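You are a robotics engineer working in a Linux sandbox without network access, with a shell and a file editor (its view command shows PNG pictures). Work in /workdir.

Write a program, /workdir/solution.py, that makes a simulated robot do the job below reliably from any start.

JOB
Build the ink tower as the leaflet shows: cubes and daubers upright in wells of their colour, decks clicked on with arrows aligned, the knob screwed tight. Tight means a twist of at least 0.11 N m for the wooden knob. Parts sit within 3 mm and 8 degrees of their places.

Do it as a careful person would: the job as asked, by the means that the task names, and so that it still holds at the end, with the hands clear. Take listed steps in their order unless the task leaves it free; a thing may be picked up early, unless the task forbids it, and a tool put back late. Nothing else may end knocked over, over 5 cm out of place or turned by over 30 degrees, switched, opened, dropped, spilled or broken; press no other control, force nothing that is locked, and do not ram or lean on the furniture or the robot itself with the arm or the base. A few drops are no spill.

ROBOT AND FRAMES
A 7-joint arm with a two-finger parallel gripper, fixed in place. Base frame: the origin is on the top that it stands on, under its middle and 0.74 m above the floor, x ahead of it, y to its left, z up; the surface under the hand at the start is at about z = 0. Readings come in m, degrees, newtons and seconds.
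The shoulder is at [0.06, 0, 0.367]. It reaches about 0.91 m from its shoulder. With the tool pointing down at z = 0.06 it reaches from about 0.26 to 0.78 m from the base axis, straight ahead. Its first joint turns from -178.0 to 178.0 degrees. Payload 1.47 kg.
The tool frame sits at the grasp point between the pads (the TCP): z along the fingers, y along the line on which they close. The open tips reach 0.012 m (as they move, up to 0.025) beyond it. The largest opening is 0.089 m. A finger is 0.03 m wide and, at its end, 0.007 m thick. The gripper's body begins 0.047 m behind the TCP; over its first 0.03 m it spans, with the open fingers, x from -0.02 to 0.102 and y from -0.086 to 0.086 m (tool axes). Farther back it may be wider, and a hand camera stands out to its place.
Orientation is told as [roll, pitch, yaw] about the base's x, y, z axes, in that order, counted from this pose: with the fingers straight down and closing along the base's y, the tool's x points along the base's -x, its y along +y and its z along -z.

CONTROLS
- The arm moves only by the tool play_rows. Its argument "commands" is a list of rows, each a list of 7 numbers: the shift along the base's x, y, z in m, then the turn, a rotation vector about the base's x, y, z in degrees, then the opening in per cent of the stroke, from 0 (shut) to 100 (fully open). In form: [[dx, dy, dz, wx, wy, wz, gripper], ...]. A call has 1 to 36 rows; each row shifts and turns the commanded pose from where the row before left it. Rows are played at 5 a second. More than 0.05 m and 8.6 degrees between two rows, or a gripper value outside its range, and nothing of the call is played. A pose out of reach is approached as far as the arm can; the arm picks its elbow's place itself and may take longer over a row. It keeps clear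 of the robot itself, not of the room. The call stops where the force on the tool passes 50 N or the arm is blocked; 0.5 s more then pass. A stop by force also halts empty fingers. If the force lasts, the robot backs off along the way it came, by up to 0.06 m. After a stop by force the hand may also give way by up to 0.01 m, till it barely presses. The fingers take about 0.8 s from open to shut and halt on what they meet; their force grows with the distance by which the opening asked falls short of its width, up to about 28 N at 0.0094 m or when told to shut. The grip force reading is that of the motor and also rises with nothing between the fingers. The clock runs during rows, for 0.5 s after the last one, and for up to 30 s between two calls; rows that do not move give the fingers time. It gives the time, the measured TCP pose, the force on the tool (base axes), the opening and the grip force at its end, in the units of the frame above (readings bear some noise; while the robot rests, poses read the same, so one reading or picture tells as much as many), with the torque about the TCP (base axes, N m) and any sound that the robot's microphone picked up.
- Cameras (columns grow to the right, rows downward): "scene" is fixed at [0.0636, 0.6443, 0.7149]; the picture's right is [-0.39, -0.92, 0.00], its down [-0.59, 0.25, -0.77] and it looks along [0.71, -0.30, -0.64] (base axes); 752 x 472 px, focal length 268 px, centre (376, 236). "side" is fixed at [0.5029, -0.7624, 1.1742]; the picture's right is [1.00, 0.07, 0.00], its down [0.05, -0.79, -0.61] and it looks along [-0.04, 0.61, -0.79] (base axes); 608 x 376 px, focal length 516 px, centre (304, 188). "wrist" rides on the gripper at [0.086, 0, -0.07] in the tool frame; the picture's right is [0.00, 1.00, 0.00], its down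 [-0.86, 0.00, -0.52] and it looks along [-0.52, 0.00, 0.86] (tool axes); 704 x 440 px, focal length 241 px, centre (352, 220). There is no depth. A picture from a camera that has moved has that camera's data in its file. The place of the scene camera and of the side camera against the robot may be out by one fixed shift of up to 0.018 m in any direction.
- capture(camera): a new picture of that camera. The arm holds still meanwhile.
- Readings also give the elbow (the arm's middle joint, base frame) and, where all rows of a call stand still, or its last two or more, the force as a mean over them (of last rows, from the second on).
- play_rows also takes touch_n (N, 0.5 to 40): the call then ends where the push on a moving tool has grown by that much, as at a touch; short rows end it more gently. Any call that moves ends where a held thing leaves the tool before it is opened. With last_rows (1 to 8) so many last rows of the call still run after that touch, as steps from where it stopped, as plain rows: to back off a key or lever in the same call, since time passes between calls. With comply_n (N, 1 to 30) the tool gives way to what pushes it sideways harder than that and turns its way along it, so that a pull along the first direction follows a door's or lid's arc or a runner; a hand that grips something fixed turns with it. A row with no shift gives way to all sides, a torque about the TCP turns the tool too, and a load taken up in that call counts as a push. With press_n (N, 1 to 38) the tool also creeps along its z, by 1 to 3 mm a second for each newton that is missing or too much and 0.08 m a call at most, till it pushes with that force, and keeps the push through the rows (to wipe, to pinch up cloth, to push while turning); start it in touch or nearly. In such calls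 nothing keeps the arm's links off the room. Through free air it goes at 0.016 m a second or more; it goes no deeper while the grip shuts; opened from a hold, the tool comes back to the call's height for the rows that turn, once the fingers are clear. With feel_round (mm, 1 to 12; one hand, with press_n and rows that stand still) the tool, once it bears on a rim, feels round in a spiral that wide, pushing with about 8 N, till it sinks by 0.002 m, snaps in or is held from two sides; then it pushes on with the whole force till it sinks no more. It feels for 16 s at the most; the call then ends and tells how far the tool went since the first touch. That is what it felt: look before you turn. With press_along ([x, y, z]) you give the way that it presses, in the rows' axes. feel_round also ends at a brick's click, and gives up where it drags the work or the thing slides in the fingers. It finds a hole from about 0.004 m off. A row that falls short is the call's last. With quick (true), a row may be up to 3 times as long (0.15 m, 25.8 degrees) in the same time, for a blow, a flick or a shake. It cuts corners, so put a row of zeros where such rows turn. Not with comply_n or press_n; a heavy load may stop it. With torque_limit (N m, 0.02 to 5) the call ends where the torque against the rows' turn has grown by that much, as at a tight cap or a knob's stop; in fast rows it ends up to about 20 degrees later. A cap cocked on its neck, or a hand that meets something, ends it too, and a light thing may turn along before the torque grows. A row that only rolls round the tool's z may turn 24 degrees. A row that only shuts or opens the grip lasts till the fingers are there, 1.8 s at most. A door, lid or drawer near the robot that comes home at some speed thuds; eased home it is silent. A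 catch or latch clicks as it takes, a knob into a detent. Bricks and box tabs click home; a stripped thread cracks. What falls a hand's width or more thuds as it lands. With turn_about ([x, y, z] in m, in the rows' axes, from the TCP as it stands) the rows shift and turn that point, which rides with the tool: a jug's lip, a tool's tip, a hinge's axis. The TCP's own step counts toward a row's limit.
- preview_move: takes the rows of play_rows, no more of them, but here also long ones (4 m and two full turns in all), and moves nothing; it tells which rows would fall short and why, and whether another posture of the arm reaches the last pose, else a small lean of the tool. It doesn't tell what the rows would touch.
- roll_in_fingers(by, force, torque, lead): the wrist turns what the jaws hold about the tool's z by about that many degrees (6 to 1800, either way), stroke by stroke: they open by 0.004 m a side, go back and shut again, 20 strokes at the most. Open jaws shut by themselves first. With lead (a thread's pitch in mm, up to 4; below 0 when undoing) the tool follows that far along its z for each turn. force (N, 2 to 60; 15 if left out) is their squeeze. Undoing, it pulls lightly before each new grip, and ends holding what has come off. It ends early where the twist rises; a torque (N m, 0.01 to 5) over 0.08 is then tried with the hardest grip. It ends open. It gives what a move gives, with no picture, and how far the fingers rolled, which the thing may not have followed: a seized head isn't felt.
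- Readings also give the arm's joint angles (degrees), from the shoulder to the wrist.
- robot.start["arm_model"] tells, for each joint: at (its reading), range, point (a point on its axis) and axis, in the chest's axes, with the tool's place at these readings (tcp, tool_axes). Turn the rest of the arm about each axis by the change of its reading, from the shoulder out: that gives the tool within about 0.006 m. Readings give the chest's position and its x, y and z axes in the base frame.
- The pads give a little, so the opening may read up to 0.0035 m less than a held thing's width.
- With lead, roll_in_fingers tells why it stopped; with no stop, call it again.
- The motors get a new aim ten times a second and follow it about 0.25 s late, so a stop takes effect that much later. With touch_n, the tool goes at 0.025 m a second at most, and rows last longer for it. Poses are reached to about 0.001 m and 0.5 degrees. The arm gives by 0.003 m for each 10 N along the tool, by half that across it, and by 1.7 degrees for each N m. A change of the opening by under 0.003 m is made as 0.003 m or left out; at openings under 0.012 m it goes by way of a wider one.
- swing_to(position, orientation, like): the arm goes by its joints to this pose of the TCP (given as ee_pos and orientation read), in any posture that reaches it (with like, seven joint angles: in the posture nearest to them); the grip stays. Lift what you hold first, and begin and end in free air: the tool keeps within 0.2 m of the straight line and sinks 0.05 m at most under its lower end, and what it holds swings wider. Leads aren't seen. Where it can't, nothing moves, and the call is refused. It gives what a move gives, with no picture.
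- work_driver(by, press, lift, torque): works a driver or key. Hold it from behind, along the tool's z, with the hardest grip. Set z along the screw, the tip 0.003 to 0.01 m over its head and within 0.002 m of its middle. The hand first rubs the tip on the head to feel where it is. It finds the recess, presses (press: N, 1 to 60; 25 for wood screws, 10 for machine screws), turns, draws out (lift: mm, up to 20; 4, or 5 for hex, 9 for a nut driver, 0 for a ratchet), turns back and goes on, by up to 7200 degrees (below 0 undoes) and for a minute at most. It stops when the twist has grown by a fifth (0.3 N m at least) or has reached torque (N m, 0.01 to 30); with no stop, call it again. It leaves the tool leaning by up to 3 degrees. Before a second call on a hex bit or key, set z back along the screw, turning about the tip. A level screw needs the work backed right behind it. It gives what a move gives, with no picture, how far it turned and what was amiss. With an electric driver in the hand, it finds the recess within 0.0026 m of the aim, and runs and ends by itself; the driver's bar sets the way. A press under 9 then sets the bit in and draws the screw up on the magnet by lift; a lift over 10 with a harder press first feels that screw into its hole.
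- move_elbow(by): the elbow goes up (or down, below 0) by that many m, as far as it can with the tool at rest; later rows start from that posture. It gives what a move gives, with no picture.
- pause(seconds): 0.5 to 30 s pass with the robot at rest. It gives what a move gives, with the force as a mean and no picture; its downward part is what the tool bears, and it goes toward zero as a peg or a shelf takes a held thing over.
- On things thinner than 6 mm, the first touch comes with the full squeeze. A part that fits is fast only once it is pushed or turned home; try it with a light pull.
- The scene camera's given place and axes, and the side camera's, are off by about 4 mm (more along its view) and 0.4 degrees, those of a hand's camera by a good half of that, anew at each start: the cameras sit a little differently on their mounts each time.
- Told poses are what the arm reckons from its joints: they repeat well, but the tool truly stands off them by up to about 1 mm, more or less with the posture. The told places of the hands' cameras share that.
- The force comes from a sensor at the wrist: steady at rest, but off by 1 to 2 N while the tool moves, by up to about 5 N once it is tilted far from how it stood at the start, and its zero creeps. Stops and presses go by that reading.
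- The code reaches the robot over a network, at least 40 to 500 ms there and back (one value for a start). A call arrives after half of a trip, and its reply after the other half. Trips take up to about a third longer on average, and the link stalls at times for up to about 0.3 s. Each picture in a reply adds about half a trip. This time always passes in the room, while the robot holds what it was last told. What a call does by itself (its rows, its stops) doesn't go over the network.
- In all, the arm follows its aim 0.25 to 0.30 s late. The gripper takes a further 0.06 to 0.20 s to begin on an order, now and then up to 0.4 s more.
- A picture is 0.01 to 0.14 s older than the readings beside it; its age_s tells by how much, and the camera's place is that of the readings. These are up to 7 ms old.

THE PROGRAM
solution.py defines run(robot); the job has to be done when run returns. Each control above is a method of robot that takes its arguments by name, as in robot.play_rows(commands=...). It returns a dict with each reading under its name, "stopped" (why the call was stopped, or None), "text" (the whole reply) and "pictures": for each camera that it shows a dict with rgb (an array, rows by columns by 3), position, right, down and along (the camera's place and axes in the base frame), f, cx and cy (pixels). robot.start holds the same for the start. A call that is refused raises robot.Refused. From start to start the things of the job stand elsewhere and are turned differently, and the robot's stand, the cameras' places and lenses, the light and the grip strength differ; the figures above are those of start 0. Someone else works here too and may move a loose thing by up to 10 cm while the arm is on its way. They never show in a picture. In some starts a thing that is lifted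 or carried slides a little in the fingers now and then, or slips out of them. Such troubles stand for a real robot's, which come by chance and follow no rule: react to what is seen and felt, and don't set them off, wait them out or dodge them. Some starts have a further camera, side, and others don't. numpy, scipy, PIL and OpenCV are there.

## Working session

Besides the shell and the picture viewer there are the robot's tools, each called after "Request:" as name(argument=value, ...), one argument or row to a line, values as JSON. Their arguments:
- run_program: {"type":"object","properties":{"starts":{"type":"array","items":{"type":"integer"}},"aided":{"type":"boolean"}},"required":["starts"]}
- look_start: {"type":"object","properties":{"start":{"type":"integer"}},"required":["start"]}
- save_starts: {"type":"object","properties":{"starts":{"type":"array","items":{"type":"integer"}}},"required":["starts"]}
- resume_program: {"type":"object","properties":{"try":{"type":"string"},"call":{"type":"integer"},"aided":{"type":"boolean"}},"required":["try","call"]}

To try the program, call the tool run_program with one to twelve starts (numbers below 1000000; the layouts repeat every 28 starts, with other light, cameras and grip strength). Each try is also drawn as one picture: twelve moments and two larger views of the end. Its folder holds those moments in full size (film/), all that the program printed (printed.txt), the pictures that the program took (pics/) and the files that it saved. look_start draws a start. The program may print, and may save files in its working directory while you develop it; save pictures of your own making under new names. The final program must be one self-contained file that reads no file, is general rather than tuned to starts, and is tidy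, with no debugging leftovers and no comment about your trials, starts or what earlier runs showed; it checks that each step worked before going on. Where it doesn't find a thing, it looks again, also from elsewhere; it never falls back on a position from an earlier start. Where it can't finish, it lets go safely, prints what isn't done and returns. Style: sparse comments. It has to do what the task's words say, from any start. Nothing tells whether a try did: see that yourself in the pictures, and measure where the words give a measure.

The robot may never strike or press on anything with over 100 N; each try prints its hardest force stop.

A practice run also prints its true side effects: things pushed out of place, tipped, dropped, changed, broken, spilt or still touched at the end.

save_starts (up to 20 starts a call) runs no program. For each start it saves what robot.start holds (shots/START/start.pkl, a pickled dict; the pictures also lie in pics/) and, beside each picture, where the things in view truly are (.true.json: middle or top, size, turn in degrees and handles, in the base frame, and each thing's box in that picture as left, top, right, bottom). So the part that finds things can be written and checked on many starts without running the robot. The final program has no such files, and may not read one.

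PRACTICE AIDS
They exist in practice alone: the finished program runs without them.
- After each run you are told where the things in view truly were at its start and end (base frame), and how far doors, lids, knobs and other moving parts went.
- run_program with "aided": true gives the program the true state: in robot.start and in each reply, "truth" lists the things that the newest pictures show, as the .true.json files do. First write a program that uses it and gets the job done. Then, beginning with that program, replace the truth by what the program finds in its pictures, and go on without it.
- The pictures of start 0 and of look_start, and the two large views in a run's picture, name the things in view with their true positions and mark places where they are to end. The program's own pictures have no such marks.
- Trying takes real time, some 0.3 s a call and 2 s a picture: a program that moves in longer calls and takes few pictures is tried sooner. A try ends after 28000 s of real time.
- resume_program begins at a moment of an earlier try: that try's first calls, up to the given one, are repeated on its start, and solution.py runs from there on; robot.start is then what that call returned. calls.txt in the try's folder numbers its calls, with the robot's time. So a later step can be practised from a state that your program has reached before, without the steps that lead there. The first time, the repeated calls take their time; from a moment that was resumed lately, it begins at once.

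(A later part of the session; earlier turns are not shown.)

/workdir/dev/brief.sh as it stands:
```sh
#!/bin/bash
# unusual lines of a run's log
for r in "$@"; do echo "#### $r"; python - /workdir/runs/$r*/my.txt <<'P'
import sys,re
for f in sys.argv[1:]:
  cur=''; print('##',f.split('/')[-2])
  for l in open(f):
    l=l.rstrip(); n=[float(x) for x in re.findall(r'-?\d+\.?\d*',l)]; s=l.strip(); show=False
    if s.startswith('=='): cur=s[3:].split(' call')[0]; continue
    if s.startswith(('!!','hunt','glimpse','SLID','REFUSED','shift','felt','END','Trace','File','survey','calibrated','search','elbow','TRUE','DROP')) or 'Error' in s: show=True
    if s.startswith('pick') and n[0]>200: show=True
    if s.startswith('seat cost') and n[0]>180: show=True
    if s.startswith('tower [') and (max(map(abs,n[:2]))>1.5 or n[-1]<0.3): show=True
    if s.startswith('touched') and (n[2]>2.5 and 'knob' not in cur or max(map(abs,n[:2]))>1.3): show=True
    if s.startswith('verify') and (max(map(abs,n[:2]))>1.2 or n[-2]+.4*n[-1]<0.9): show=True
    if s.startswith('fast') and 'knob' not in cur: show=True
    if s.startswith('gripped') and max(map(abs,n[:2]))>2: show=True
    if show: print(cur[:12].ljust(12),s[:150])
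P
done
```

Request:
run_program(
  starts=[100,101,102,103,104,105,106,107],
)

```text
start 100: the program ran to its end; ended at 1004 s after 482 calls; force stops 0; side effects: none; picture: runs/022_start100/film.png
truly, at the start (base frame, m): tower base middle [0.219, -0.227, 0.03], turned -83.0 degrees; sealed pink cube middle [0.338, 0.262, 0.011], turned 9.0 degrees; sealed orange cube middle [0.32, -0.435, 0.011], turned 176.0 degrees; sealed red cube middle [0.413, -0.005, 0.011], turned -123.0 degrees; sealed purple cube middle [0.416, 0.143, 0.011], turned 10.0 degrees; sealed yellow cube middle [0.345, 0.101, 0.011], turned -9.0 degrees; sealed green cube middle [0.365, -0.24, 0.011], turned 94.0 degrees; sealed teal cube middle [0.221, -0.071, 0.011], turned 85.0 degrees; sealed blue cube middle [0.277, -0.379, 0.011], turned -33.0 degrees; pink dauber middle [0.385, -0.526, 0.02], turned -21.0 degrees; red dauber middle [0.19, -0.019, 0.02], turned 178.0 degrees; green dauber middle [0.303, -0.544, 0.02], turned 174.0 degrees; blue dauber middle [0.275, 0.24, 0.02], turned 1.0 degrees; cube deck middle [0.374, -0.109, 0.025], turned -170.0 degrees; dauber deck middle [0.211, -0.649, 0.033], turned -127.0 degrees; wooden knob middle [0.184, -0.405, 0.015], turned -62.0 degrees
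truly, at the end (base frame, m): tower base middle [0.219, -0.227, 0.03], turned -83.0 degrees; sealed pink cube middle [0.187, -0.202, 0.026], turned 97.0 degrees; sealed orange cube middle [0.194, -0.259, 0.026], turned -173.0 degrees; sealed red cube middle [0.251, -0.253, 0.026], turned 7.0 degrees; sealed purple cube middle [0.244, -0.194, 0.026], turned -83.0 degrees; sealed yellow cube middle [0.187, -0.202, 0.067], turned -173.0 degrees; sealed green cube middle [0.194, -0.259, 0.067], turned 97.0 degrees; sealed teal cube middle [0.25, -0.252, 0.067], turned -83.0 degrees; sealed blue cube middle [0.244, -0.195, 0.067], turned 7.0 degrees; pink dauber middle [0.187, -0.202, 0.117], turned 105.0 degrees; red dauber middle [0.194, -0.259, 0.117], turned -146.0 degrees; green dauber middle [0.251, -0.253, 0.117], turned -59.0 degrees; blue dauber middle [0.244, -0.196, 0.117], turned -53.0 degrees; cube deck middle [0.219, -0.227, 0.076], turned -83.0 degrees; dauber deck middle [0.219, -0.227, 0.125], turned -83.0 degrees; wooden knob middle [0.219, -0.227, 0.164], turned 34.0 degrees
Trouble: the purple cube slipped out of the fingers
The tower is built and its knob is tight.

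start 101: the program ran to its end; ended at 208 s after 92 calls; force stops 0; side effects: none; picture: runs/022_start101/film.png
truly, at the start (base frame, m): tower base middle [0.22, -0.288, 0.03], turned -95.0 degrees; sealed pink cube middle [0.463, 0.022, 0.011], turned 124.0 degrees; sealed orange cube middle [0.029, -0.369, 0.011], turned 0.0 degrees; sealed red cube middle [0.221, -0.133, 0.011], turned 140.0 degrees; sealed purple cube middle [0.294, -0.152, 0.011], turned 17.0 degrees; sealed yellow cube middle [0.373, 0.03, 0.011], turned -130.0 degrees; sealed green cube middle [0.324, -0.496, 0.011], turned -161.0 degrees; sealed teal cube middle [0.306, 0.19, 0.011], turned 73.0 degrees; sealed blue cube middle [0.088, -0.37, 0.011], turned -172.0 degrees; pink dauber middle [0.257, -0.597, 0.02], turned -163.0 degrees; red dauber middle [0.218, -0.007, 0.02], turned -124.0 degrees; green dauber middle [0.437, -0.644, 0.02], turned 178.0 degrees; blue dauber middle [0.381, -0.216, 0.02], turned -142.0 degrees; cube deck middle [0.397, -0.094, 0.025], turned 70.0 degrees; dauber deck middle [0.411, -0.341, 0.033], turned 54.0 degrees; wooden knob middle [0.259, -0.423, 0.015], turned 136.0 degrees
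truly, at the end (base frame, m): tower base middle [0.22, -0.288, 0.03], turned -95.0 degrees; sealed pink cube middle [0.194, -0.257, 0.026], turned -5.0 degrees; sealed orange cube middle [0.189, -0.315, 0.026], turned -5.0 degrees; sealed red cube middle [0.245, -0.152, 0.011], turned 140.0 degrees; sealed purple cube middle [0.294, -0.152, 0.011], turned 17.0 degrees; sealed yellow cube middle [0.373, 0.03, 0.011], turned -130.0 degrees; sealed green cube middle [0.324, -0.496, 0.011], turned -161.0 degrees; sealed teal cube middle [0.306, 0.19, 0.011], turned 73.0 degrees; sealed blue cube middle [0.088, -0.37, 0.011], turned -172.0 degrees; pink dauber middle [0.257, -0.597, 0.02], turned -163.0 degrees; red dauber middle [0.218, -0.007, 0.02], turned -124.0 degrees; green dauber middle [0.437, -0.644, 0.02], turned 178.0 degrees; blue dauber middle [0.381, -0.216, 0.02], turned -142.0 degrees; cube deck middle [0.397, -0.094, 0.025], turned 70.0 degrees; dauber deck middle [0.411, -0.341, 0.033], turned 54.0 degrees; wooden knob middle [0.259, -0.423, 0.015], turned 136.0 degrees
Trouble: the fingers did not get a proper hold of the pink cube
Trouble: there is no clear way
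Trouble: there is no room to set the red cube down
Trouble: there is no room to set the red cube down
Trouble: there is no room to set the red cube down
Trouble: there is no room to set the red cube down
Trouble: there is no room to set the red cube down
Trouble: there is no room to set the red cube down
Trouble: there is no room to set the red cube down
Trouble: there is no room to set the red cube down
Trouble: there is no room to set the red cube down
Trouble: there is no room to set the red cube down
Trouble: there is no room to set the red cube down
Trouble: there is no room to set the red cube down
Trouble: there is no room to set the red cube down
Not done: red cube, purple cube, cube deck, yellow cube, green cube, teal cube, blue cube, dauber deck, pink dauber, red dauber, green dauber, blue dauber, knob

start 102: the program ran to its end; ended at 918 s after 427 calls; force stops 0; side effects: none; picture: runs/022_start102/film.png
truly, at the start (base frame, m): tower base middle [0.286, -0.343, 0.03], turned -155.0 degrees; sealed pink cube middle [0.121, -0.308, 0.011], turned -125.0 degrees; sealed orange cube middle [0.057, -0.423, 0.011], turned 149.0 degrees; sealed red cube middle [0.209, 0.07, 0.011], turned -82.0 degrees; sealed purple cube middle [0.018, -0.306, 0.011], turned -40.0 degrees; sealed yellow cube middle [0.443, -0.024, 0.011], turned -121.0 degrees; sealed green cube middle [0.333, -0.638, 0.011], turned 121.0 degrees; sealed teal cube middle [0.27, 0.06, 0.011], turned -6.0 degrees; sealed blue cube middle [0.318, -0.711, 0.011], turned 72.0 degrees; pink dauber middle [0.132, -0.731, 0.02], turned -176.0 degrees; red dauber middle [0.473, 0.071, 0.02], turned 91.0 degrees; green dauber middle [0.383, -0.585, 0.02], turned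 -37.0 degrees; blue dauber middle [0.35, 0.023, 0.02], turned 163.0 degrees; cube deck middle [0.221, -0.097, 0.025], turned 118.0 degrees; dauber deck middle [0.261, -0.509, 0.033], turned -37.0 degrees; wooden knob middle [0.145, -0.636, 0.015], turned -125.0 degrees
truly, at the end (base frame, m): tower base middle [0.286, -0.343, 0.03], turned -155.0 degrees; sealed pink cube middle [0.301, -0.305, 0.026], turned 25.0 degrees; sealed orange cube middle [0.248, -0.33, 0.026], turned -155.0 degrees; sealed red cube middle [0.272, -0.382, 0.026], turned -155.0 degrees; sealed purple cube middle [0.325, -0.357, 0.026], turned 25.0 degrees; sealed yellow cube middle [0.301, -0.305, 0.067], turned -65.0 degrees; sealed green cube middle [0.248, -0.33, 0.067], turned 115.0 degrees; sealed teal cube middle [0.273, -0.382, 0.067], turned -65.0 degrees; sealed blue cube middle [0.325, -0.357, 0.067], turned 115.0 degrees; pink dauber middle [0.3, -0.305, 0.117], turned -153.0 degrees; red dauber middle [0.248, -0.329, 0.117], turned 85.0 degrees; green dauber middle [0.272, -0.382, 0.117], turned 47.0 degrees; blue dauber middle [0.325, -0.357, 0.117], turned -141.0 degrees; cube deck middle [0.286, -0.343, 0.076], turned -155.0 degrees; dauber deck middle [0.286, -0.343, 0.125], turned -155.0 degrees; wooden knob middle [0.286, -0.343, 0.164], turned 20.0 degrees
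Trouble: the fingers did not get a proper hold of the red cube
The tower is built and its knob is tight.

start 103: the program ran to its end; ended at 959 s after 423 calls; force stops 0; side effects: none; picture: runs/022_start103/film.png
truly, at the start (base frame, m): tower base middle [0.157, -0.287, 0.03], turned -85.0 degrees; sealed pink cube middle [0.263, -0.195, 0.011], turned 175.0 degrees; sealed orange cube middle [0.189, -0.401, 0.011], turned -88.0 degrees; sealed red cube middle [0.528, 0.005, 0.011], turned -159.0 degrees; sealed purple cube middle [0.465, -0.005, 0.011], turned 62.0 degrees; sealed yellow cube middle [0.357, 0.149, 0.011], turned 132.0 degrees; sealed green cube middle [0.331, -0.283, 0.011], turned 42.0 degrees; sealed teal cube middle [0.259, -0.041, 0.011], turned -121.0 degrees; sealed blue cube middle [0.317, -0.64, 0.011], turned 116.0 degrees; pink dauber middle [0.211, -0.606, 0.02], turned -131.0 degrees; red dauber middle [0.172, -0.037, 0.02], turned 132.0 degrees; green dauber middle [-0.017, -0.565, 0.02], turned -69.0 degrees; blue dauber middle [0.335, 0.043, 0.02], turned -9.0 degrees; cube deck middle [0.356, -0.163, 0.025], turned -84.0 degrees; dauber deck middle [0.224, -0.746, 0.033], turned -119.0 degrees; wooden knob middle [0.135, -0.533, 0.015], turned -34.0 degrees
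truly, at the end (base frame, m): tower base middle [0.157, -0.287, 0.03], turned -85.0 degrees; sealed pink cube middle [0.126, -0.261, 0.026], turned 5.0 degrees; sealed orange cube middle [0.131, -0.318, 0.026], turned -85.0 degrees; sealed red cube middle [0.188, -0.313, 0.026], turned -84.0 degrees; sealed purple cube middle [0.183, -0.256, 0.026], turned 95.0 degrees; sealed yellow cube middle [0.126, -0.261, 0.067], turned -175.0 degrees; sealed green cube middle [0.131, -0.319, 0.067], turned 5.0 degrees; sealed teal cube middle [0.188, -0.313, 0.067], turned 95.0 degrees; sealed blue cube middle [0.183, -0.256, 0.067], turned 95.0 degrees; pink dauber middle [0.126, -0.26, 0.117], turned -97.0 degrees; red dauber middle [0.131, -0.319, 0.117], turned 168.0 degrees; green dauber middle [0.188, -0.313, 0.117], turned 87.0 degrees; blue dauber middle [0.183, -0.255, 0.117], turned -35.0 degrees; cube deck middle [0.157, -0.287, 0.076], turned -85.0 degrees; dauber deck middle [0.157, -0.287, 0.125], turned -85.0 degrees; wooden knob middle [0.157, -0.287, 0.164], turned 31.0 degrees
The tower is built and its knob is tight.

start 104: the program ran to its end; ended at 956 s after 411 calls; force stops 0; side effects: none; picture: runs/022_start104/film.png
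truly, at the start (base frame, m): tower base middle [0.337, 0.094, 0.03], turned -128.0 degrees; sealed pink cube middle [0.435, -0.036, 0.011], turned -119.0 degrees; sealed orange cube middle [0.051, -0.253, 0.011], turned -99.0 degrees; sealed red cube middle [0.804, 0.304, 0.011], turned 110.0 degrees; sealed purple cube middle [0.738, 0.113, 0.011], turned -39.0 degrees; sealed yellow cube middle [0.718, 0.303, 0.011], turned -27.0 degrees; sealed green cube middle [0.151, -0.211, 0.011], turned -137.0 degrees; sealed teal cube middle [0.479, 0.009, 0.011], turned 55.0 degrees; sealed blue cube middle [0.286, -0.169, 0.011], turned -14.0 degrees; pink dauber middle [0.393, -0.069, 0.02], turned -28.0 degrees; red dauber middle [0.769, 0.232, 0.02], turned -125.0 degrees; green dauber middle [0.171, -0.012, 0.02], turned -109.0 degrees; blue dauber middle [0.562, 0.301, 0.02], turned -150.0 degrees; cube deck middle [0.566, 0.099, 0.025], turned -120.0 degrees; dauber deck middle [0.394, -0.334, 0.033], turned -17.0 degrees; wooden knob middle [0.484, 0.155, 0.015], turned -122.0 degrees
truly, at the end (base frame, m): tower base middle [0.337, 0.093, 0.03], turned -128.0 degrees; sealed pink cube middle [0.332, 0.134, 0.026], turned 142.0 degrees; sealed orange cube middle [0.297, 0.088, 0.026], turned 52.0 degrees; sealed red cube middle [0.342, 0.053, 0.026], turned -128.0 degrees; sealed purple cube middle [0.377, 0.099, 0.026], turned -38.0 degrees; sealed yellow cube middle [0.332, 0.134, 0.067], turned 142.0 degrees; sealed green cube middle [0.297, 0.088, 0.067], turned -128.0 degrees; sealed teal cube middle [0.342, 0.053, 0.067], turned -128.0 degrees; sealed blue cube middle [0.378, 0.099, 0.067], turned 52.0 degrees; pink dauber middle [0.332, 0.134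, 0.117], turned -36.0 degrees; red dauber middle [0.297, 0.089, 0.117], turned 78.0 degrees; green dauber middle [0.342, 0.053, 0.117], turned -27.0 degrees; blue dauber middle [0.377, 0.099, 0.117], turned -68.0 degrees; cube deck middle [0.337, 0.093, 0.076], turned -128.0 degrees; dauber deck middle [0.337, 0.093, 0.125], turned -128.0 degrees; wooden knob middle [0.337, 0.093, 0.164], turned -131.0 degrees
The tower is built and its knob is tight.

start 105: the program ran to its end; ended at 953 s after 444 calls; force stops 0; side effects: none; picture: runs/022_start105/film.png
truly, at the start (base frame, m): tower base middle [0.143, -0.298, 0.03], turned -89.0 degrees; sealed pink cube middle [0.243, -0.271, 0.011], turned -102.0 degrees; sealed orange cube middle [0.291, -0.475, 0.011], turned 79.0 degrees; sealed red cube middle [0.314, -0.226, 0.011], turned 123.0 degrees; sealed purple cube middle [0.284, -0.152, 0.011], turned 162.0 degrees; sealed yellow cube middle [0.2, -0.086, 0.011], turned -86.0 degrees; sealed green cube middle [0.089, -0.581, 0.011], turned 92.0 degrees; sealed teal cube middle [0.392, -0.254, 0.011], turned 84.0 degrees; sealed blue cube middle [0.349, -0.435, 0.011], turned -41.0 degrees; pink dauber middle [0.225, -0.55, 0.02], turned 4.0 degrees; red dauber middle [0.132, -0.195, 0.02], turned 98.0 degrees; green dauber middle [0.236, -0.366, 0.02], turned 120.0 degrees; blue dauber middle [0.34, -0.116, 0.02], turned -45.0 degrees; cube deck middle [0.355, 0.12, 0.025], turned -27.0 degrees; dauber deck middle [0.249, -0.649, 0.033], turned 11.0 degrees; wooden knob middle [0.172, -0.452, 0.015], turned -1.0 degrees
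truly, at the end (base frame, m): tower base middle [0.144, -0.298, 0.03], turned -90.0 degrees; sealed pink cube middle [0.115, -0.27, 0.026], turned -180.0 degrees; sealed orange cube middle [0.115, -0.328, 0.026], turned 91.0 degrees; sealed red cube middle [0.173, -0.327, 0.026], turned -89.0 degrees; sealed purple cube middle [0.172, -0.269, 0.026], turned 90.0 degrees; sealed yellow cube middle [0.114, -0.269, 0.067], turned -90.0 degrees; sealed green cube middle [0.115, -0.328, 0.067], turned 91.0 degrees; sealed teal cube middle [0.173, -0.327, 0.067], turned -179.0 degrees; sealed blue cube middle [0.172, -0.269, 0.067], turned -90.0 degrees; pink dauber middle [0.115, -0.27, 0.117], turned 125.0 degrees; red dauber middle [0.116, -0.327, 0.117], turned -52.0 degrees; green dauber middle [0.172, -0.327, 0.117], turned -90.0 degrees; blue dauber middle [0.172, -0.27, 0.117], turned -45.0 degrees; cube deck middle [0.144, -0.298, 0.076], turned -90.0 degrees; dauber deck middle [0.144, -0.298, 0.125], turned -90.0 degrees; wooden knob middle [0.144, -0.298, 0.164], turned 60.0 degrees
Trouble: the fingers did not get a proper hold of the pink cube
The tower is built and its knob is tight.

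start 106: the program ran to its end; ended at 920 s after 433 calls; force stops 0; side effects: none; picture: runs/022_start106/film.png
truly, at the start (base frame, m): tower base middle [0.385, 0.122, 0.03], turned -57.0 degrees; sealed pink cube middle [0.373, -0.016, 0.011], turned 30.0 degrees; sealed orange cube middle [0.149, -0.335, 0.011], turned 59.0 degrees; sealed red cube middle [0.726, 0.282, 0.011], turned 124.0 degrees; sealed purple cube middle [0.743, 0.058, 0.011], turned 1.0 degrees; sealed yellow cube middle [0.532, 0.201, 0.011], turned 28.0 degrees; sealed green cube middle [0.274, 0.086, 0.011], turned -127.0 degrees; sealed teal cube middle [0.82, 0.007, 0.011], turned -85.0 degrees; sealed blue cube middle [0.185, -0.015, 0.011], turned -83.0 degrees; pink dauber middle [0.26, -0.276, 0.02], turned -52.0 degrees; red dauber middle [0.561, -0.07, 0.02], turned 111.0 degrees; green dauber middle [0.197, -0.38, 0.02], turned 60.0 degrees; blue dauber middle [0.52, 0.043, 0.02], turned -38.0 degrees; cube deck middle [0.628, 0.157, 0.025], turned -128.0 degrees; dauber deck middle [0.339, -0.165, 0.033], turned 134.0 degrees; wooden knob middle [0.328, -0.326, 0.015], turned 22.0 degrees
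truly, at the end (base frame, m): tower base middle [0.385, 0.123, 0.03], turned -57.0 degrees; sealed pink cube middle [0.346, 0.131, 0.026], turned -57.0 degrees; sealed orange cube middle [0.377, 0.082, 0.026], turned 123.0 degrees; sealed red cube middle [0.425, 0.114, 0.026], turned -147.0 degrees; sealed purple cube middle [0.394, 0.163, 0.026], turned -57.0 degrees; sealed yellow cube middle [0.346, 0.131, 0.067], turned 33.0 degrees; sealed green cube middle [0.377, 0.083, 0.067], turned -147.0 degrees; sealed teal cube middle [0.426, 0.115, 0.067], turned -57.0 degrees; sealed blue cube middle [0.394, 0.163, 0.067], turned 123.0 degrees; pink dauber middle [0.345, 0.131, 0.117], turned -20.0 degrees; red dauber middle [0.377, 0.083, 0.117], turned 177.0 degrees; green dauber middle [0.425, 0.115, 0.117], turned -117.0 degrees; blue dauber middle [0.394, 0.162, 0.117], turned 146.0 degrees; cube deck middle [0.385, 0.123, 0.076], turned -57.0 degrees; dauber deck middle [0.385, 0.123, 0.125], turned -57.0 degrees; wooden knob middle [0.385, 0.123, 0.164], turned 175.0 degrees
The tower is built and its knob is tight.

start 107: the program ran to its end; ended at 866 s after 386 calls; force stops 0; side effects: none; picture: runs/022_start107/film.png
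truly, at the start (base frame, m): tower base middle [0.285, -0.34, 0.03], turned 0.0 degrees; sealed pink cube middle [0.247, 0.008, 0.011], turned 120.0 degrees; sealed orange cube middle [0.127, -0.536, 0.011], turned 112.0 degrees; sealed red cube middle [0.321, 0.171, 0.011], turned -25.0 degrees; sealed purple cube middle [0.081, -0.262, 0.011], turned -176.0 degrees; sealed yellow cube middle [0.308, 0.1, 0.011], turned 49.0 degrees; sealed green cube middle [0.215, -0.491, 0.011], turned 94.0 degrees; sealed teal cube middle [0.184, 0.181, 0.011], turned -7.0 degrees; sealed blue cube middle [0.121, -0.205, 0.011], turned 153.0 degrees; pink dauber middle [0.154, -0.409, 0.02], turned 135.0 degrees; red dauber middle [0.276, -0.076, 0.02], turned -175.0 degrees; green dauber middle [0.143, -0.486, 0.02], turned 33.0 degrees; blue dauber middle [0.071, -0.202, 0.02], turned 74.0 degrees; cube deck middle [0.277, -0.183, 0.025], turned 112.0 degrees; dauber deck middle [0.303, -0.63, 0.033], turned 82.0 degrees; wooden knob middle [0.058, -0.344, 0.015], turned -160.0 degrees
truly, at the end (base frame, m): tower base middle [0.285, -0.34, 0.03], turned 0.0 degrees; sealed pink cube middle [0.256, -0.369, 0.026], turned -180.0 degrees; sealed orange cube middle [0.314, -0.369, 0.026], turned -90.0 degrees; sealed red cube middle [0.314, -0.311, 0.026], turned 90.0 degrees; sealed purple cube middle [0.256, -0.312, 0.026], turned -180.0 degrees; sealed yellow cube middle [0.256, -0.369, 0.067], turned -90.0 degrees; sealed green cube middle [0.315, -0.369, 0.067], turned -180.0 degrees; sealed teal cube middle [0.314, -0.311, 0.067], turned -90.0 degrees; sealed blue cube middle [0.256, -0.312, 0.067], turned -180.0 degrees; pink dauber middle [0.257, -0.369, 0.117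], turned 15.0 degrees; red dauber middle [0.314, -0.369, 0.117], turned -13.0 degrees; green dauber middle [0.314, -0.312, 0.117], turned 93.0 degrees; blue dauber middle [0.256, -0.312, 0.117], turned 105.0 degrees; cube deck middle [0.285, -0.34, 0.076], turned 0.0 degrees; dauber deck middle [0.285, -0.34, 0.125], turned 0.0 degrees; wooden knob middle [0.285, -0.34, 0.164], turned -129.0 degrees
The tower is built and its knob is tight.
```

```bash
cd /workdir; ls runs | tail -9; tail -60 runs/022_start101/my.txt | cut -c1-220
```

```text
021_start70
022_start100
022_start101
022_start102
022_start103
022_start104
022_start105
022_start106
022_start107
== orange cube call 57 time 117.7
   pick orange cube cost 9 [-180.   -0.] [ 0.  0. 90.] 
      swing [  27.76 -368.18  123.05] [-180.   -0.] [-95.   6.  -0. 150.   0.  24. -95.] dq 5 120.4  
      play [  27.7 -368.1  122.6] [-0.06  0.08 -0.45] 0.0707 [0.0, 0.3, 0.3]   
   seen [ 0.54 -0.29  0.  ]
      play [  28.7 -367.9  105.1] [0.41 0.57 0.05] 0.0459 [0.1, 0.4, 0.5]   
      play [  28.2 -368.2   33.7] [-0.09  0.27  0.65] 0.0459 [-0.2, 0.5, 0.2] {'touch_n': 7}  
      play [  28.3 -368.2   33.7] [0.01 0.27 0.65] 0.0321 [0.3, 0.1, 0.3]   
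   gripped [-0.49  0.05  0.  ] share 0.79
      play [  28.8 -368.6   45.6] [ 0.51 -0.13  0.55] 0.0321 [-0.3, 0.4, 0.1] {'touch_n': 6}  
      play [  28.4 -368.4  123.2] [0.11 0.07 0.15] 0.0321 [0.0, 0.3, 0.1]   
   seat cost 80
      swing [ 188.04 -314.37  137.67] [-185.    0.] [-68.  -1.  -0. 156.  -0.  25. -62.] dq 8 135.5  
   in hand [ 0.08 -0.02 -0.03] share 0.96 0.0321
   tower [ 0.28 -0.23  0.35] z -0.03 yaw 0.04 share 0.76
      play [ 188.8 -314.5  119.9] [0.01 0.11 0.23] 0.0321 [-0.4, 0.5, 0.6]   
      play [ 188.6 -314.7   62.4] [-0.19 -0.09 -1.27] 0.0321 [-0.4, 0.8, 0.3] {'touch_n': 5}  
   in hand [ 0.06 -0.   -0.03] share 0.73 0.0321
   tower [0.06 0.09 0.06] z 0.03 yaw 0.03 share 0.45
   tower match 0.8402953743934631 [0. 0. 0.]
   aligned [-0.1  -0.03 14.02]
      play [ 188.8 -315.    48.7] [0. 0. 0.] 0.0321 [-0.4, 0.4, 0.8] {'touch_n': 4} stopped in row 10: the force on the tool changed by as much as was ask 
   touched [ 0.01 -0.39  0.03] tool frame [0.04 0.39]
      play [ 188.8 -315.    48.6] [ 0.01 -0.39 -0.1 ] 0.04 [-0.2, 0.2, 0.5]   
      play [ 188.8 -314.4  133.6] [ 0.01  0.21 -0.1 ] 0.04 [-0.1, 0.4, 0.0]   
   tower [-0.2  -0.13 -0.01] z -0.04 yaw 0.08 share 0.74
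   verify [0.32 0.35 0.  ] yaw 0.2 score 0.82 share 0.79
== red cube call 76 time 148.0
   pick red cube cost 71 [-220.    0.] [ 46.18 -38.31  60.  ] 
      swing [ 267.19 -170.97   93.05] [-220.    0.] [-39.  -1.  -0. 169.  -0.  11.   0.] dq 20 150.8  
      play [ 267.4 -170.8   93.4] [0.21 0.17 0.35] 0.0707 [-0.2, 0.3, 0.5]   
      confirm blue dauber score -1.00 share 0.54 [1.03 0.5 ]
   seen [-0.23  0.07  0.  ]
      play [ 239.4 -147.9  101. ] [ 0.13  0.01 -0.05] 0.0459 [-0.1, 0.5, 0.6]   
      play [ 221.3 -132.2   33.3] [0.52 0.4  0.25] 0.0459 [-0.3, 0.4, 0.3] {'touch_n': 7}  
      play [ 221.5 -132.5   33.3] [0.72 0.1  0.25] 0.0321 [-0.2, 0.5, 1.8]   
   gripped [-0.06  0.01  0.  ] share 0.89
      play [ 224.3 -135.1   45. ] [0.44 0.05 0.63] 0.0321 [-0.2, 0.7, 0.1] {'touch_n': 6}  
      play [ 244.  -151.   118.2] [0.11 0.73 0.15] 0.0321 [0.0, 0.5, 0.3]   
   seat cost 104
!! TROUBLE there is no clear way call 86
!! TROUBLE there is no room to set the red cube down call 86
!! TROUBLE there is no room to set the red cube down call 86
!! TROUBLE there is no room to set the red cube down call 86
!! TROUBLE there is no room to set the red cube down call 86
!! TROUBLE there is no room to set the red cube down call 86
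!! TROUBLE there is no room to set the red cube down call 86
!! TROUBLE there is no room to set the red cube down call 86
!! TROUBLE there is no room to set the red cube down call 86
!! TROUBLE there is no room to set the red cube down call 86
!! TROUBLE there is no room to set the red cube down call 86
!! TROUBLE there is no room to set the red cube down call 86
!! TROUBLE there is no room to set the red cube down call 86
!! TROUBLE there is no room to set the red cube down call 86
      play [ 244.5 -151.3   33.3] [0. 0. 0.] 0.0321 [-0.4, 1.1, 2.8] {'touch_n': 4} stopped in row 10: the force on the tool changed by as much as was ask 
      play [ 244.5 -151.3   33.3] [ 0.61  0.43 -0.  ] 0.04 [-0.5, 0.4, 0.6]   
      play [ 244.  -151.7  113.1] [ 0.11  0.03 -0.2 ] 0.04 [-0.4, 0.5, 0.3]   
      swing [ 296.26 -296.41  318.84] [-233.   11.] [-38. -24.  -6. 144. -21.  52.  19.] dq 0 206.5  
      swing [ 291.47 -190.84  360.  ] [-220.    0.] [-52. -36.  11. 143.   6.  73.  -6.] dq 2 208.0  
END real 506 cpu 167 calls 92
```

```bash
cd /workdir; dev/brief.sh 022 | cut -c1-170; cat dev/st.py
```

```text
#### 022
## 022_start100
             survey [ 0.51 -0.19] 0.0 []
             calibrated [-0.06  1.5  -1.15] [ 218.38 -227.1 ] [0.65 0.73 0.83 0.86]
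pink cube    touched [-0.27  0.03  3.02] tool frame [-0.26 -0.06]
orange cube  touched [-0.27 -0.35  3.93] tool frame [-0.31  0.32]
purple cube  !! TROUBLE the purple cube slipped out of the fingers call 93
purple cube  search purple cube ['purple cube']
purple cube  glimpse purple cube [418.14  96.52  13.49] 0.0044 0.95
purple cube  hunt purple cube 4 flat 0.0648 0 free 0.0647 2 False [417.95  97.2   10.47] like 0.95
purple cube  touched [-0.3  -0.4   4.49] tool frame [-0.34  0.37]
purple cube  touched [-0.5  -0.65  3.68] tool frame [-0.57  0.59]
yellow cube  touched [-0.28 -0.6   4.05] tool frame [-0.35  0.57]
yellow cube  touched [ 0.22 -0.46  4.81] tool frame [0.17 0.48]
yellow cube  touched [-0.07 -0.68  3.62] tool frame [-0.15  0.67]
green cube   tower [-0.4   0.2   0.34] z 0.31 yaw -0.11 share 0.24
green cube   touched [-0.23 -0.68  4.42] tool frame [-0.31  0.65]
green cube   tower [-0.48 -0.06  0.42] z 0.23 yaw -0.09 share 0.25
green cube   touched [-0.53 -0.13  4.09] tool frame [-0.54  0.07]
teal cube    pick teal cube cost 218 [-186.    0.] [57.02 -6.39 60.  ]
pink dauber  REFUSED [-56.  42.  -3.  90.   3.  48. 120.] [-64. -42.   6. 169.   5.  53.  -9.]
pink dauber  REFUSED [-60. -21.   2. 150.   4.  51.  24.] [-64. -42.   6. 169.   5.  53.  -9.]
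pink dauber  REFUSED [-61. -37.   4. 164.   4.  52.   1.] [-64. -42.   6. 169.   5.  53.  -9.]
pink dauber  REFUSED [-62. -41.   4. 168.   4.  52.  -6.] [-64. -42.   6. 169.   5.  53.  -9.]
pink dauber  REFUSED [-62. -41.   4. 168.   4.  52.  -6.] [-63. -42.   6. 169.   5.  53.  -8.]
pink dauber  REFUSED [-62. -41.   4. 168.   4.  52.  -6.] [-63. -42.   6. 169.   5.  53.  -8.]
pink dauber  REFUSED [-62. -41.   4. 168.   4.  52.  -6.] [-63. -42.   6. 169.   5.  53.  -7.]
pink dauber  REFUSED [-62. -41.   4. 168.   4.  52.  -6.] [-63. -41.   5. 169.   5.  53.  -7.]
pink dauber  REFUSED [-62. -41.   4. 168.   4.  52.  -6.] [-63. -41.   5. 169.   5.  53.  -7.]
pink dauber  REFUSED [-62. -41.   4. 168.   4.  52.  -6.] [-62. -41.   5. 169.   5.  53.  -7.]
pink dauber  REFUSED [-63. -41.   6. 168.   5.  52.  -7.] [-64. -42.   6. 169.   5.  53.  -9.]
pink dauber  REFUSED [-63. -41.   6. 168.   5.  52.  -7.] [-64. -42.   6. 169.   5.  53.  -8.]
pink dauber  REFUSED [-63. -41.   6. 168.   5.  52.  -7.] [-63. -42.   6. 169.   5.  53.  -8.]
pink dauber  REFUSED [-63. -41.   6. 168.   5.  52.  -7.] [-63. -42.   6. 169.   5.  53.  -8.]
pink dauber  REFUSED [-63. -41.   6. 168.   5.  52.  -7.] [-63. -42.   6. 169.   5.  53.  -8.]
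pink dauber  REFUSED [-63. -41.   6. 168.   5.  52.  -7.] [-63. -41.   6. 169.   5.  53.  -7.]
pink dauber  REFUSED [-63. -41.   6. 168.   5.  52.  -7.] [-63. -41.   6. 169.   5.  53.  -7.]
pink dauber  REFUSED [-63. -41.   6. 168.   5.  52.  -7.] [-63. -41.   6. 169.   5.  53.  -7.]
pink dauber  touched [-0.45  0.38  8.  ] tool frame [-0.57  0.14]
red dauber   touched [-0.02 -0.38  6.65] tool frame [-0.24  0.3 ]
red dauber   verify [-0.57  1.31 -0.  ] yaw -0.0 score 0.91 share 1.00
blue dauber  touched [ 0.18 -0.33  7.3 ] tool frame [ 0.06 -0.38]
knob         END real 1538 cpu 163 calls 482
## 022_start101
             survey [ 0.52 -0.32] 0.0 []
             calibrated [-0.83 -1.11  0.8 ] [ 220.03 -288.27] [0.69 0.78 0.91 0.88]
pink cube    !! TROUBLE the fingers did not get a proper hold of the pink cube call 24
pink cube    search pink cube ['pink cube']
pink cube    glimpse pink cube [527.19  32.14  23.36] 0.0051 0.83
pink cube    hunt pink cube 4 flat 0.0574 0 free 0.0570 1 False [532.67  35.67  10.47] like 0.85
red cube     !! TROUBLE there is no clear way call 86
red cube     !! TROUBLE there is no room to set the red cube down call 86
red cube     !! TROUBLE there is no room to set the red cube down call 86
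red cube     !! TROUBLE there is no room to set the red cube down call 86
red cube     !! TROUBLE there is no room to set the red cube down call 86
red cube     !! TROUBLE there is no room to set the red cube down call 86
red cube     !! TROUBLE there is no room to set the red cube down call 86
red cube     !! TROUBLE there is no room to set the red cube down call 86
red cube     !! TROUBLE there is no room to set the red cube down call 86
red cube     !! TROUBLE there is no room to set the red cube down call 86
red cube     !! TROUBLE there is no room to set the red cube down call 86
red cube     !! TROUBLE there is no room to set the red cube down call 86
red cube     !! TROUBLE there is no room to set the red cube down call 86
red cube     !! TROUBLE there is no room to set the red cube down call 86
red cube     END real 506 cpu 167 calls 92
## 022_start102
             survey [ 0.41 -0.3 ] 0.0 ['cube deck', 'pink dauber']
             calibrated [ 0.55  2.91 -3.08] [ 286.66 -343.15] [0.73 0.81 0.93 0.93]
             search pink dauber ['pink dauber']
             glimpse pink dauber [213.01  50.32  35.61] 0.0001 0.00
             search pink dauber []
orange cube  touched [0.06 0.17 2.93] tool frame [-0.13 -0.13]
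red cube     !! TROUBLE the fingers did not get a proper hold of the red cube call 73
red cube     search red cube ['red cube']
red cube     glimpse red cube [233.86 134.9   14.71] 0.0039 0.95
red cube     hunt red cube 4 flat 0.0473 0 free 0.0464 1 False [232.81 136.33  10.47] like 0.95
cube deck    pick cube deck cost 216 [-243.    0.] [ 23.38 -45.1   60.  ]
green cube   touched [ 0.02 -0.29  3.39] tool frame [0.27 0.11]
teal cube    touched [ 0.28 -0.85  4.23] tool frame [0.89 0.11]
green dauber touched [0.5  0.38 8.31] tool frame [0.59 0.19]
knob         END real 1385 cpu 146 calls 427
## 022_start103
             survey [ 0.45 -0.26] -4.0000000000000195 ['green dauber']
             calibrated [ 0.23 -0.49  0.62] [ 156.74 -286.73] [0.71 0.83 0.95 0.92]
yellow cube  touched [-0.12 -0.43  2.96] tool frame [-0.16  0.41]
pink dauber  touched [-0.16  0.14  7.9 ] tool frame [-0.21  0.05]
red dauber   REFUSED [-72. -32.  -4. 165.  -3.  47. -18.] [-72. -38.  -4. 160.  -2.  58. -19.]
red dauber   REFUSED [-72. -32.  -4. 165.  -3.  47. -18.] [-72. -37.  -4. 161.  -3.  56. -19.]
red dauber   REFUSED [-72. -32.  -4. 165.  -3.  47. -18.] [-72. -36.  -4. 161.  -3.  54. -19.]
red dauber   REFUSED [-72. -36.  -4. 162.  -3.  53. -18.] [-72. -38.  -4. 160.  -2.  58. -19.]
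red dauber   REFUSED [-72. -36.  -4. 162.  -3.  53. -18.] [-72. -38.  -4. 160.  -3.  57. -19.]
red dauber   REFUSED [-72. -36.  -4. 162.  -3.  53. -18.] [-72. -37.  -4. 161.  -3.  57. -19.]
red dauber   REFUSED [-72. -36.  -4. 162.  -3.  53. -18.] [-72. -37.  -4. 161.  -3.  56. -19.]
red dauber   REFUSED [-72. -36.  -4. 162.  -3.  53. -18.] [-72. -37.  -4. 161.  -3.  55. -19.]
red dauber   REFUSED [-72. -36.  -4. 162.  -3.  53. -18.] [-72. -37.  -4. 161.  -3.  55. -19.]
red dauber   REFUSED [-72. -36.  -4. 162.  -3.  53. -18.] [-72. -36.  -4. 162.  -3.  54. -19.]
red dauber   REFUSED [-72. -36.  -4. 162.  -3.  53. -18.] [-72. -36.  -4. 162.  -3.  54. -19.]
blue dauber  touched [-0.19 -0.28  8.19] tool frame [ 0.32 -0.12]
knob         END real 1388 cpu 128 calls 423
## 022_start104
             survey [ 0.61 -0.09] -41.99999999999999 []
             calibrated [-0.06  1.15 -2.51] [337.74  93.49] [0.89 0.8  0.83 0.92]
red dauber   touched [-0.14 -0.02  7.68] tool frame [-0.14 -0.03]
red dauber   verify [-1.31  0.64  0.  ] yaw 0.0 score 0.96 share 1.00
knob         END real 1441 cpu 147 calls 411
## 022_start105
             survey [ 0.46 -0.3 ] 0.0 []
             calibrated [-0.08  3.31 -1.75] [ 143.37 -298.2 ] [0.74 0.81 0.91 0.92]
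pink cube    !! TROUBLE the fingers did not get a proper hold of the pink cube call 24
pink cube    search pink cube ['pink cube']
pink cube    glimpse pink cube [ 233.61 -201.11   21.78] 0.0053 0.84
pink cube    hunt pink cube 4 flat 0.0510 0 free 0.0514 1 False [ 236.11 -198.02   10.47] like 0.84
pink cube    touched [-0.16 -0.73  3.84] tool frame [-0.17  0.73]
purple cube  touched [-0.4  -0.76  4.07] tool frame [ 0.41 -0.76]
yellow cube  touched [-0.49 -0.5   3.74] tool frame [-0.49  0.49]
blue cube    touched [-0.08 -0.43  4.09] tool frame [ 0.08 -0.43]
pink dauber  touched [-0.3   0.46  7.3 ] tool frame [-0.54  0.02]
red dauber   pick red dauber cost 281 [15. 54.] [ 0.  0. 90.] aside
red dauber   REFUSED [-75. -31.  -3. 164.  -2.  46. -17.] [-75. -37.  -3. 159.  -2.  58. -17.]
red dauber   REFUSED [-75. -35.  -3. 160.  -2.  55. -17.] [-75. -37.  -3. 159.  -2.  58. -17.]
red dauber   REFUSED [-75. -35.  -3. 160.  -2.  55. -17.] [-75. -36.  -3. 159.  -2.  57. -17.]
red dauber   REFUSED [-75. -35.  -3. 160.  -2.  55. -17.] [-75. -36.  -3. 159.  -2.  57. -17.]
red dauber   REFUSED [-75. -35.  -3. 160.  -2.  55. -17.] [-75. -36.  -3. 159.  -2.  56. -17.]
red dauber   REFUSED [-76. -36.  -2. 160.  -2.  56. -18.] [-75. -37.  -3. 159.  -2.  58. -17.]
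red dauber   REFUSED [-76. -36.  -2. 160.  -2.  56. -18.] [-76. -36.  -3. 159.  -2.  57. -17.]
red dauber   REFUSED [-76. -36.  -2. 160.  -2.  56. -18.] [-76. -36.  -3. 159.  -2.  57. -17.]
red dauber   REFUSED [-76. -36.  -2. 160.  -2.  56. -18.] [-76. -36.  -3. 159.  -2.  57. -17.]
red dauber   REFUSED [-76. -36.  -2. 160.  -2.  56. -18.] [-76. -36.  -2. 159.  -2.  57. -17.]
red dauber   REFUSED [-76. -36.  -2. 160.  -2.  56. -18.] [-76. -36.  -2. 159.  -2.  57. -17.]
red dauber   REFUSED [-76. -36.  -2. 160.  -2.  56. -18.] [-76. -36.  -2. 159.  -2.  57. -17.]
red dauber   REFUSED [-76. -36.  -2. 160.  -2.  56. -18.] [-76. -36.  -2. 159.  -2.  56. -17.]
red dauber   REFUSED [-17.  -0. -11. 155. -35.  74. 162.] [ -62.   37.   -0.  110.   22.   84. -165.]
red dauber   REFUSED [-17.  -0. -11. 155. -35.  74. 162.] [-51.  28.  -3. 121.   8.  82. -83.]
red dauber   REFUSED [-17.  -0. -11. 155. -35.  74. 162.] [-46.  24.  -4. 126.   2.  81. -51.]
red dauber   REFUSED [-17.  -0. -11. 155. -35.  74. 162.] [-42.  20.  -5. 130.  -3.  80. -18.]
red dauber   REFUSED [-34.  17.  -9. 134.  -8.  78.  14.] [ -62.   37.   -0.  110.   22.   84. -165.]
blue dauber  touched [0.36 0.27 7.05] tool frame [-0.45  0.05]
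knob         END real 1485 cpu 183 calls 444
## 022_start106
             survey [ 0.54 -0.18] -44.00000000000002 []
             calibrated [0.13 0.56 0.92] [384.84 122.19] [0.82 0.67 0.76 0.89]
orange cube  touched [ 0.12 -0.33  3.18] tool frame [-0.08  0.35]
purple cube  touched [-0.07 -0.47  3.97] tool frame [-0.32  0.35]
yellow cube  touched [-0.34 -0.28  3.2 ] tool frame [-0.44  0.05]
teal cube    touched [0.03 0.28 4.26] tool frame [ 0.18 -0.22]
dauber deck  touched [-0.36 -0.32  5.06] tool frame [-0.47  0.07]
dauber deck  touched [-0.1  -0.85  5.17] tool frame [-0.55  0.65]
dauber deck  touched [0.   0.55 5.97] tool frame [ 0.31 -0.46]
pink dauber  touched [-0.49 -0.17  7.03] tool frame [-0.5   0.14]
knob         END real 1414 cpu 156 calls 433
## 022_start107
             survey [ 0.41 -0.25] 0.0 []
             calibrated [ 0.73 -0.07  1.99] [ 285.02 -339.72] [0.72 0.7  0.87 0.93]
blue cube    SLID
blue cube    touched [ 0.48 -0.26  3.62] tool frame [ 0.27 -0.48]
dauber deck  SLID
knob         END real 1294 cpu 121 calls 386
# offline access to the program's state at each picture of a run
from v1 import *
_t=open('/workdir/dev/tail.py').read(); exec(_t[_t.index('def RESTORE'):_t.index('def run(')])
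class Fake:
    Refused=KeyError
    def __init__(s,d): s.start=dict(d,stopped=None)
class Run:
    def __init__(s,name):
        s.d=glob.glob(f'/workdir/runs/{name}*')[0]; s.L=readlog(s.d); s.S=[]
        with open(s.d+'/state.pkl','rb') as f:
            while True:
                try: s.S.append(pickle.load(f))
                except EOFError: break
        s.looks={t['call']:t for t in s.S if t['tag']=='look'}
    def at(s,call):
        st=s.looks[call]; b=Builder(Fake(s.L[0][2])); RESTORE(b,st); a=b.arm
        return b,View(pic(s.L[call][2]['pictures']['wrist']),a.tool,a.correction,np.clip(a.width,.002,STROKE))
```

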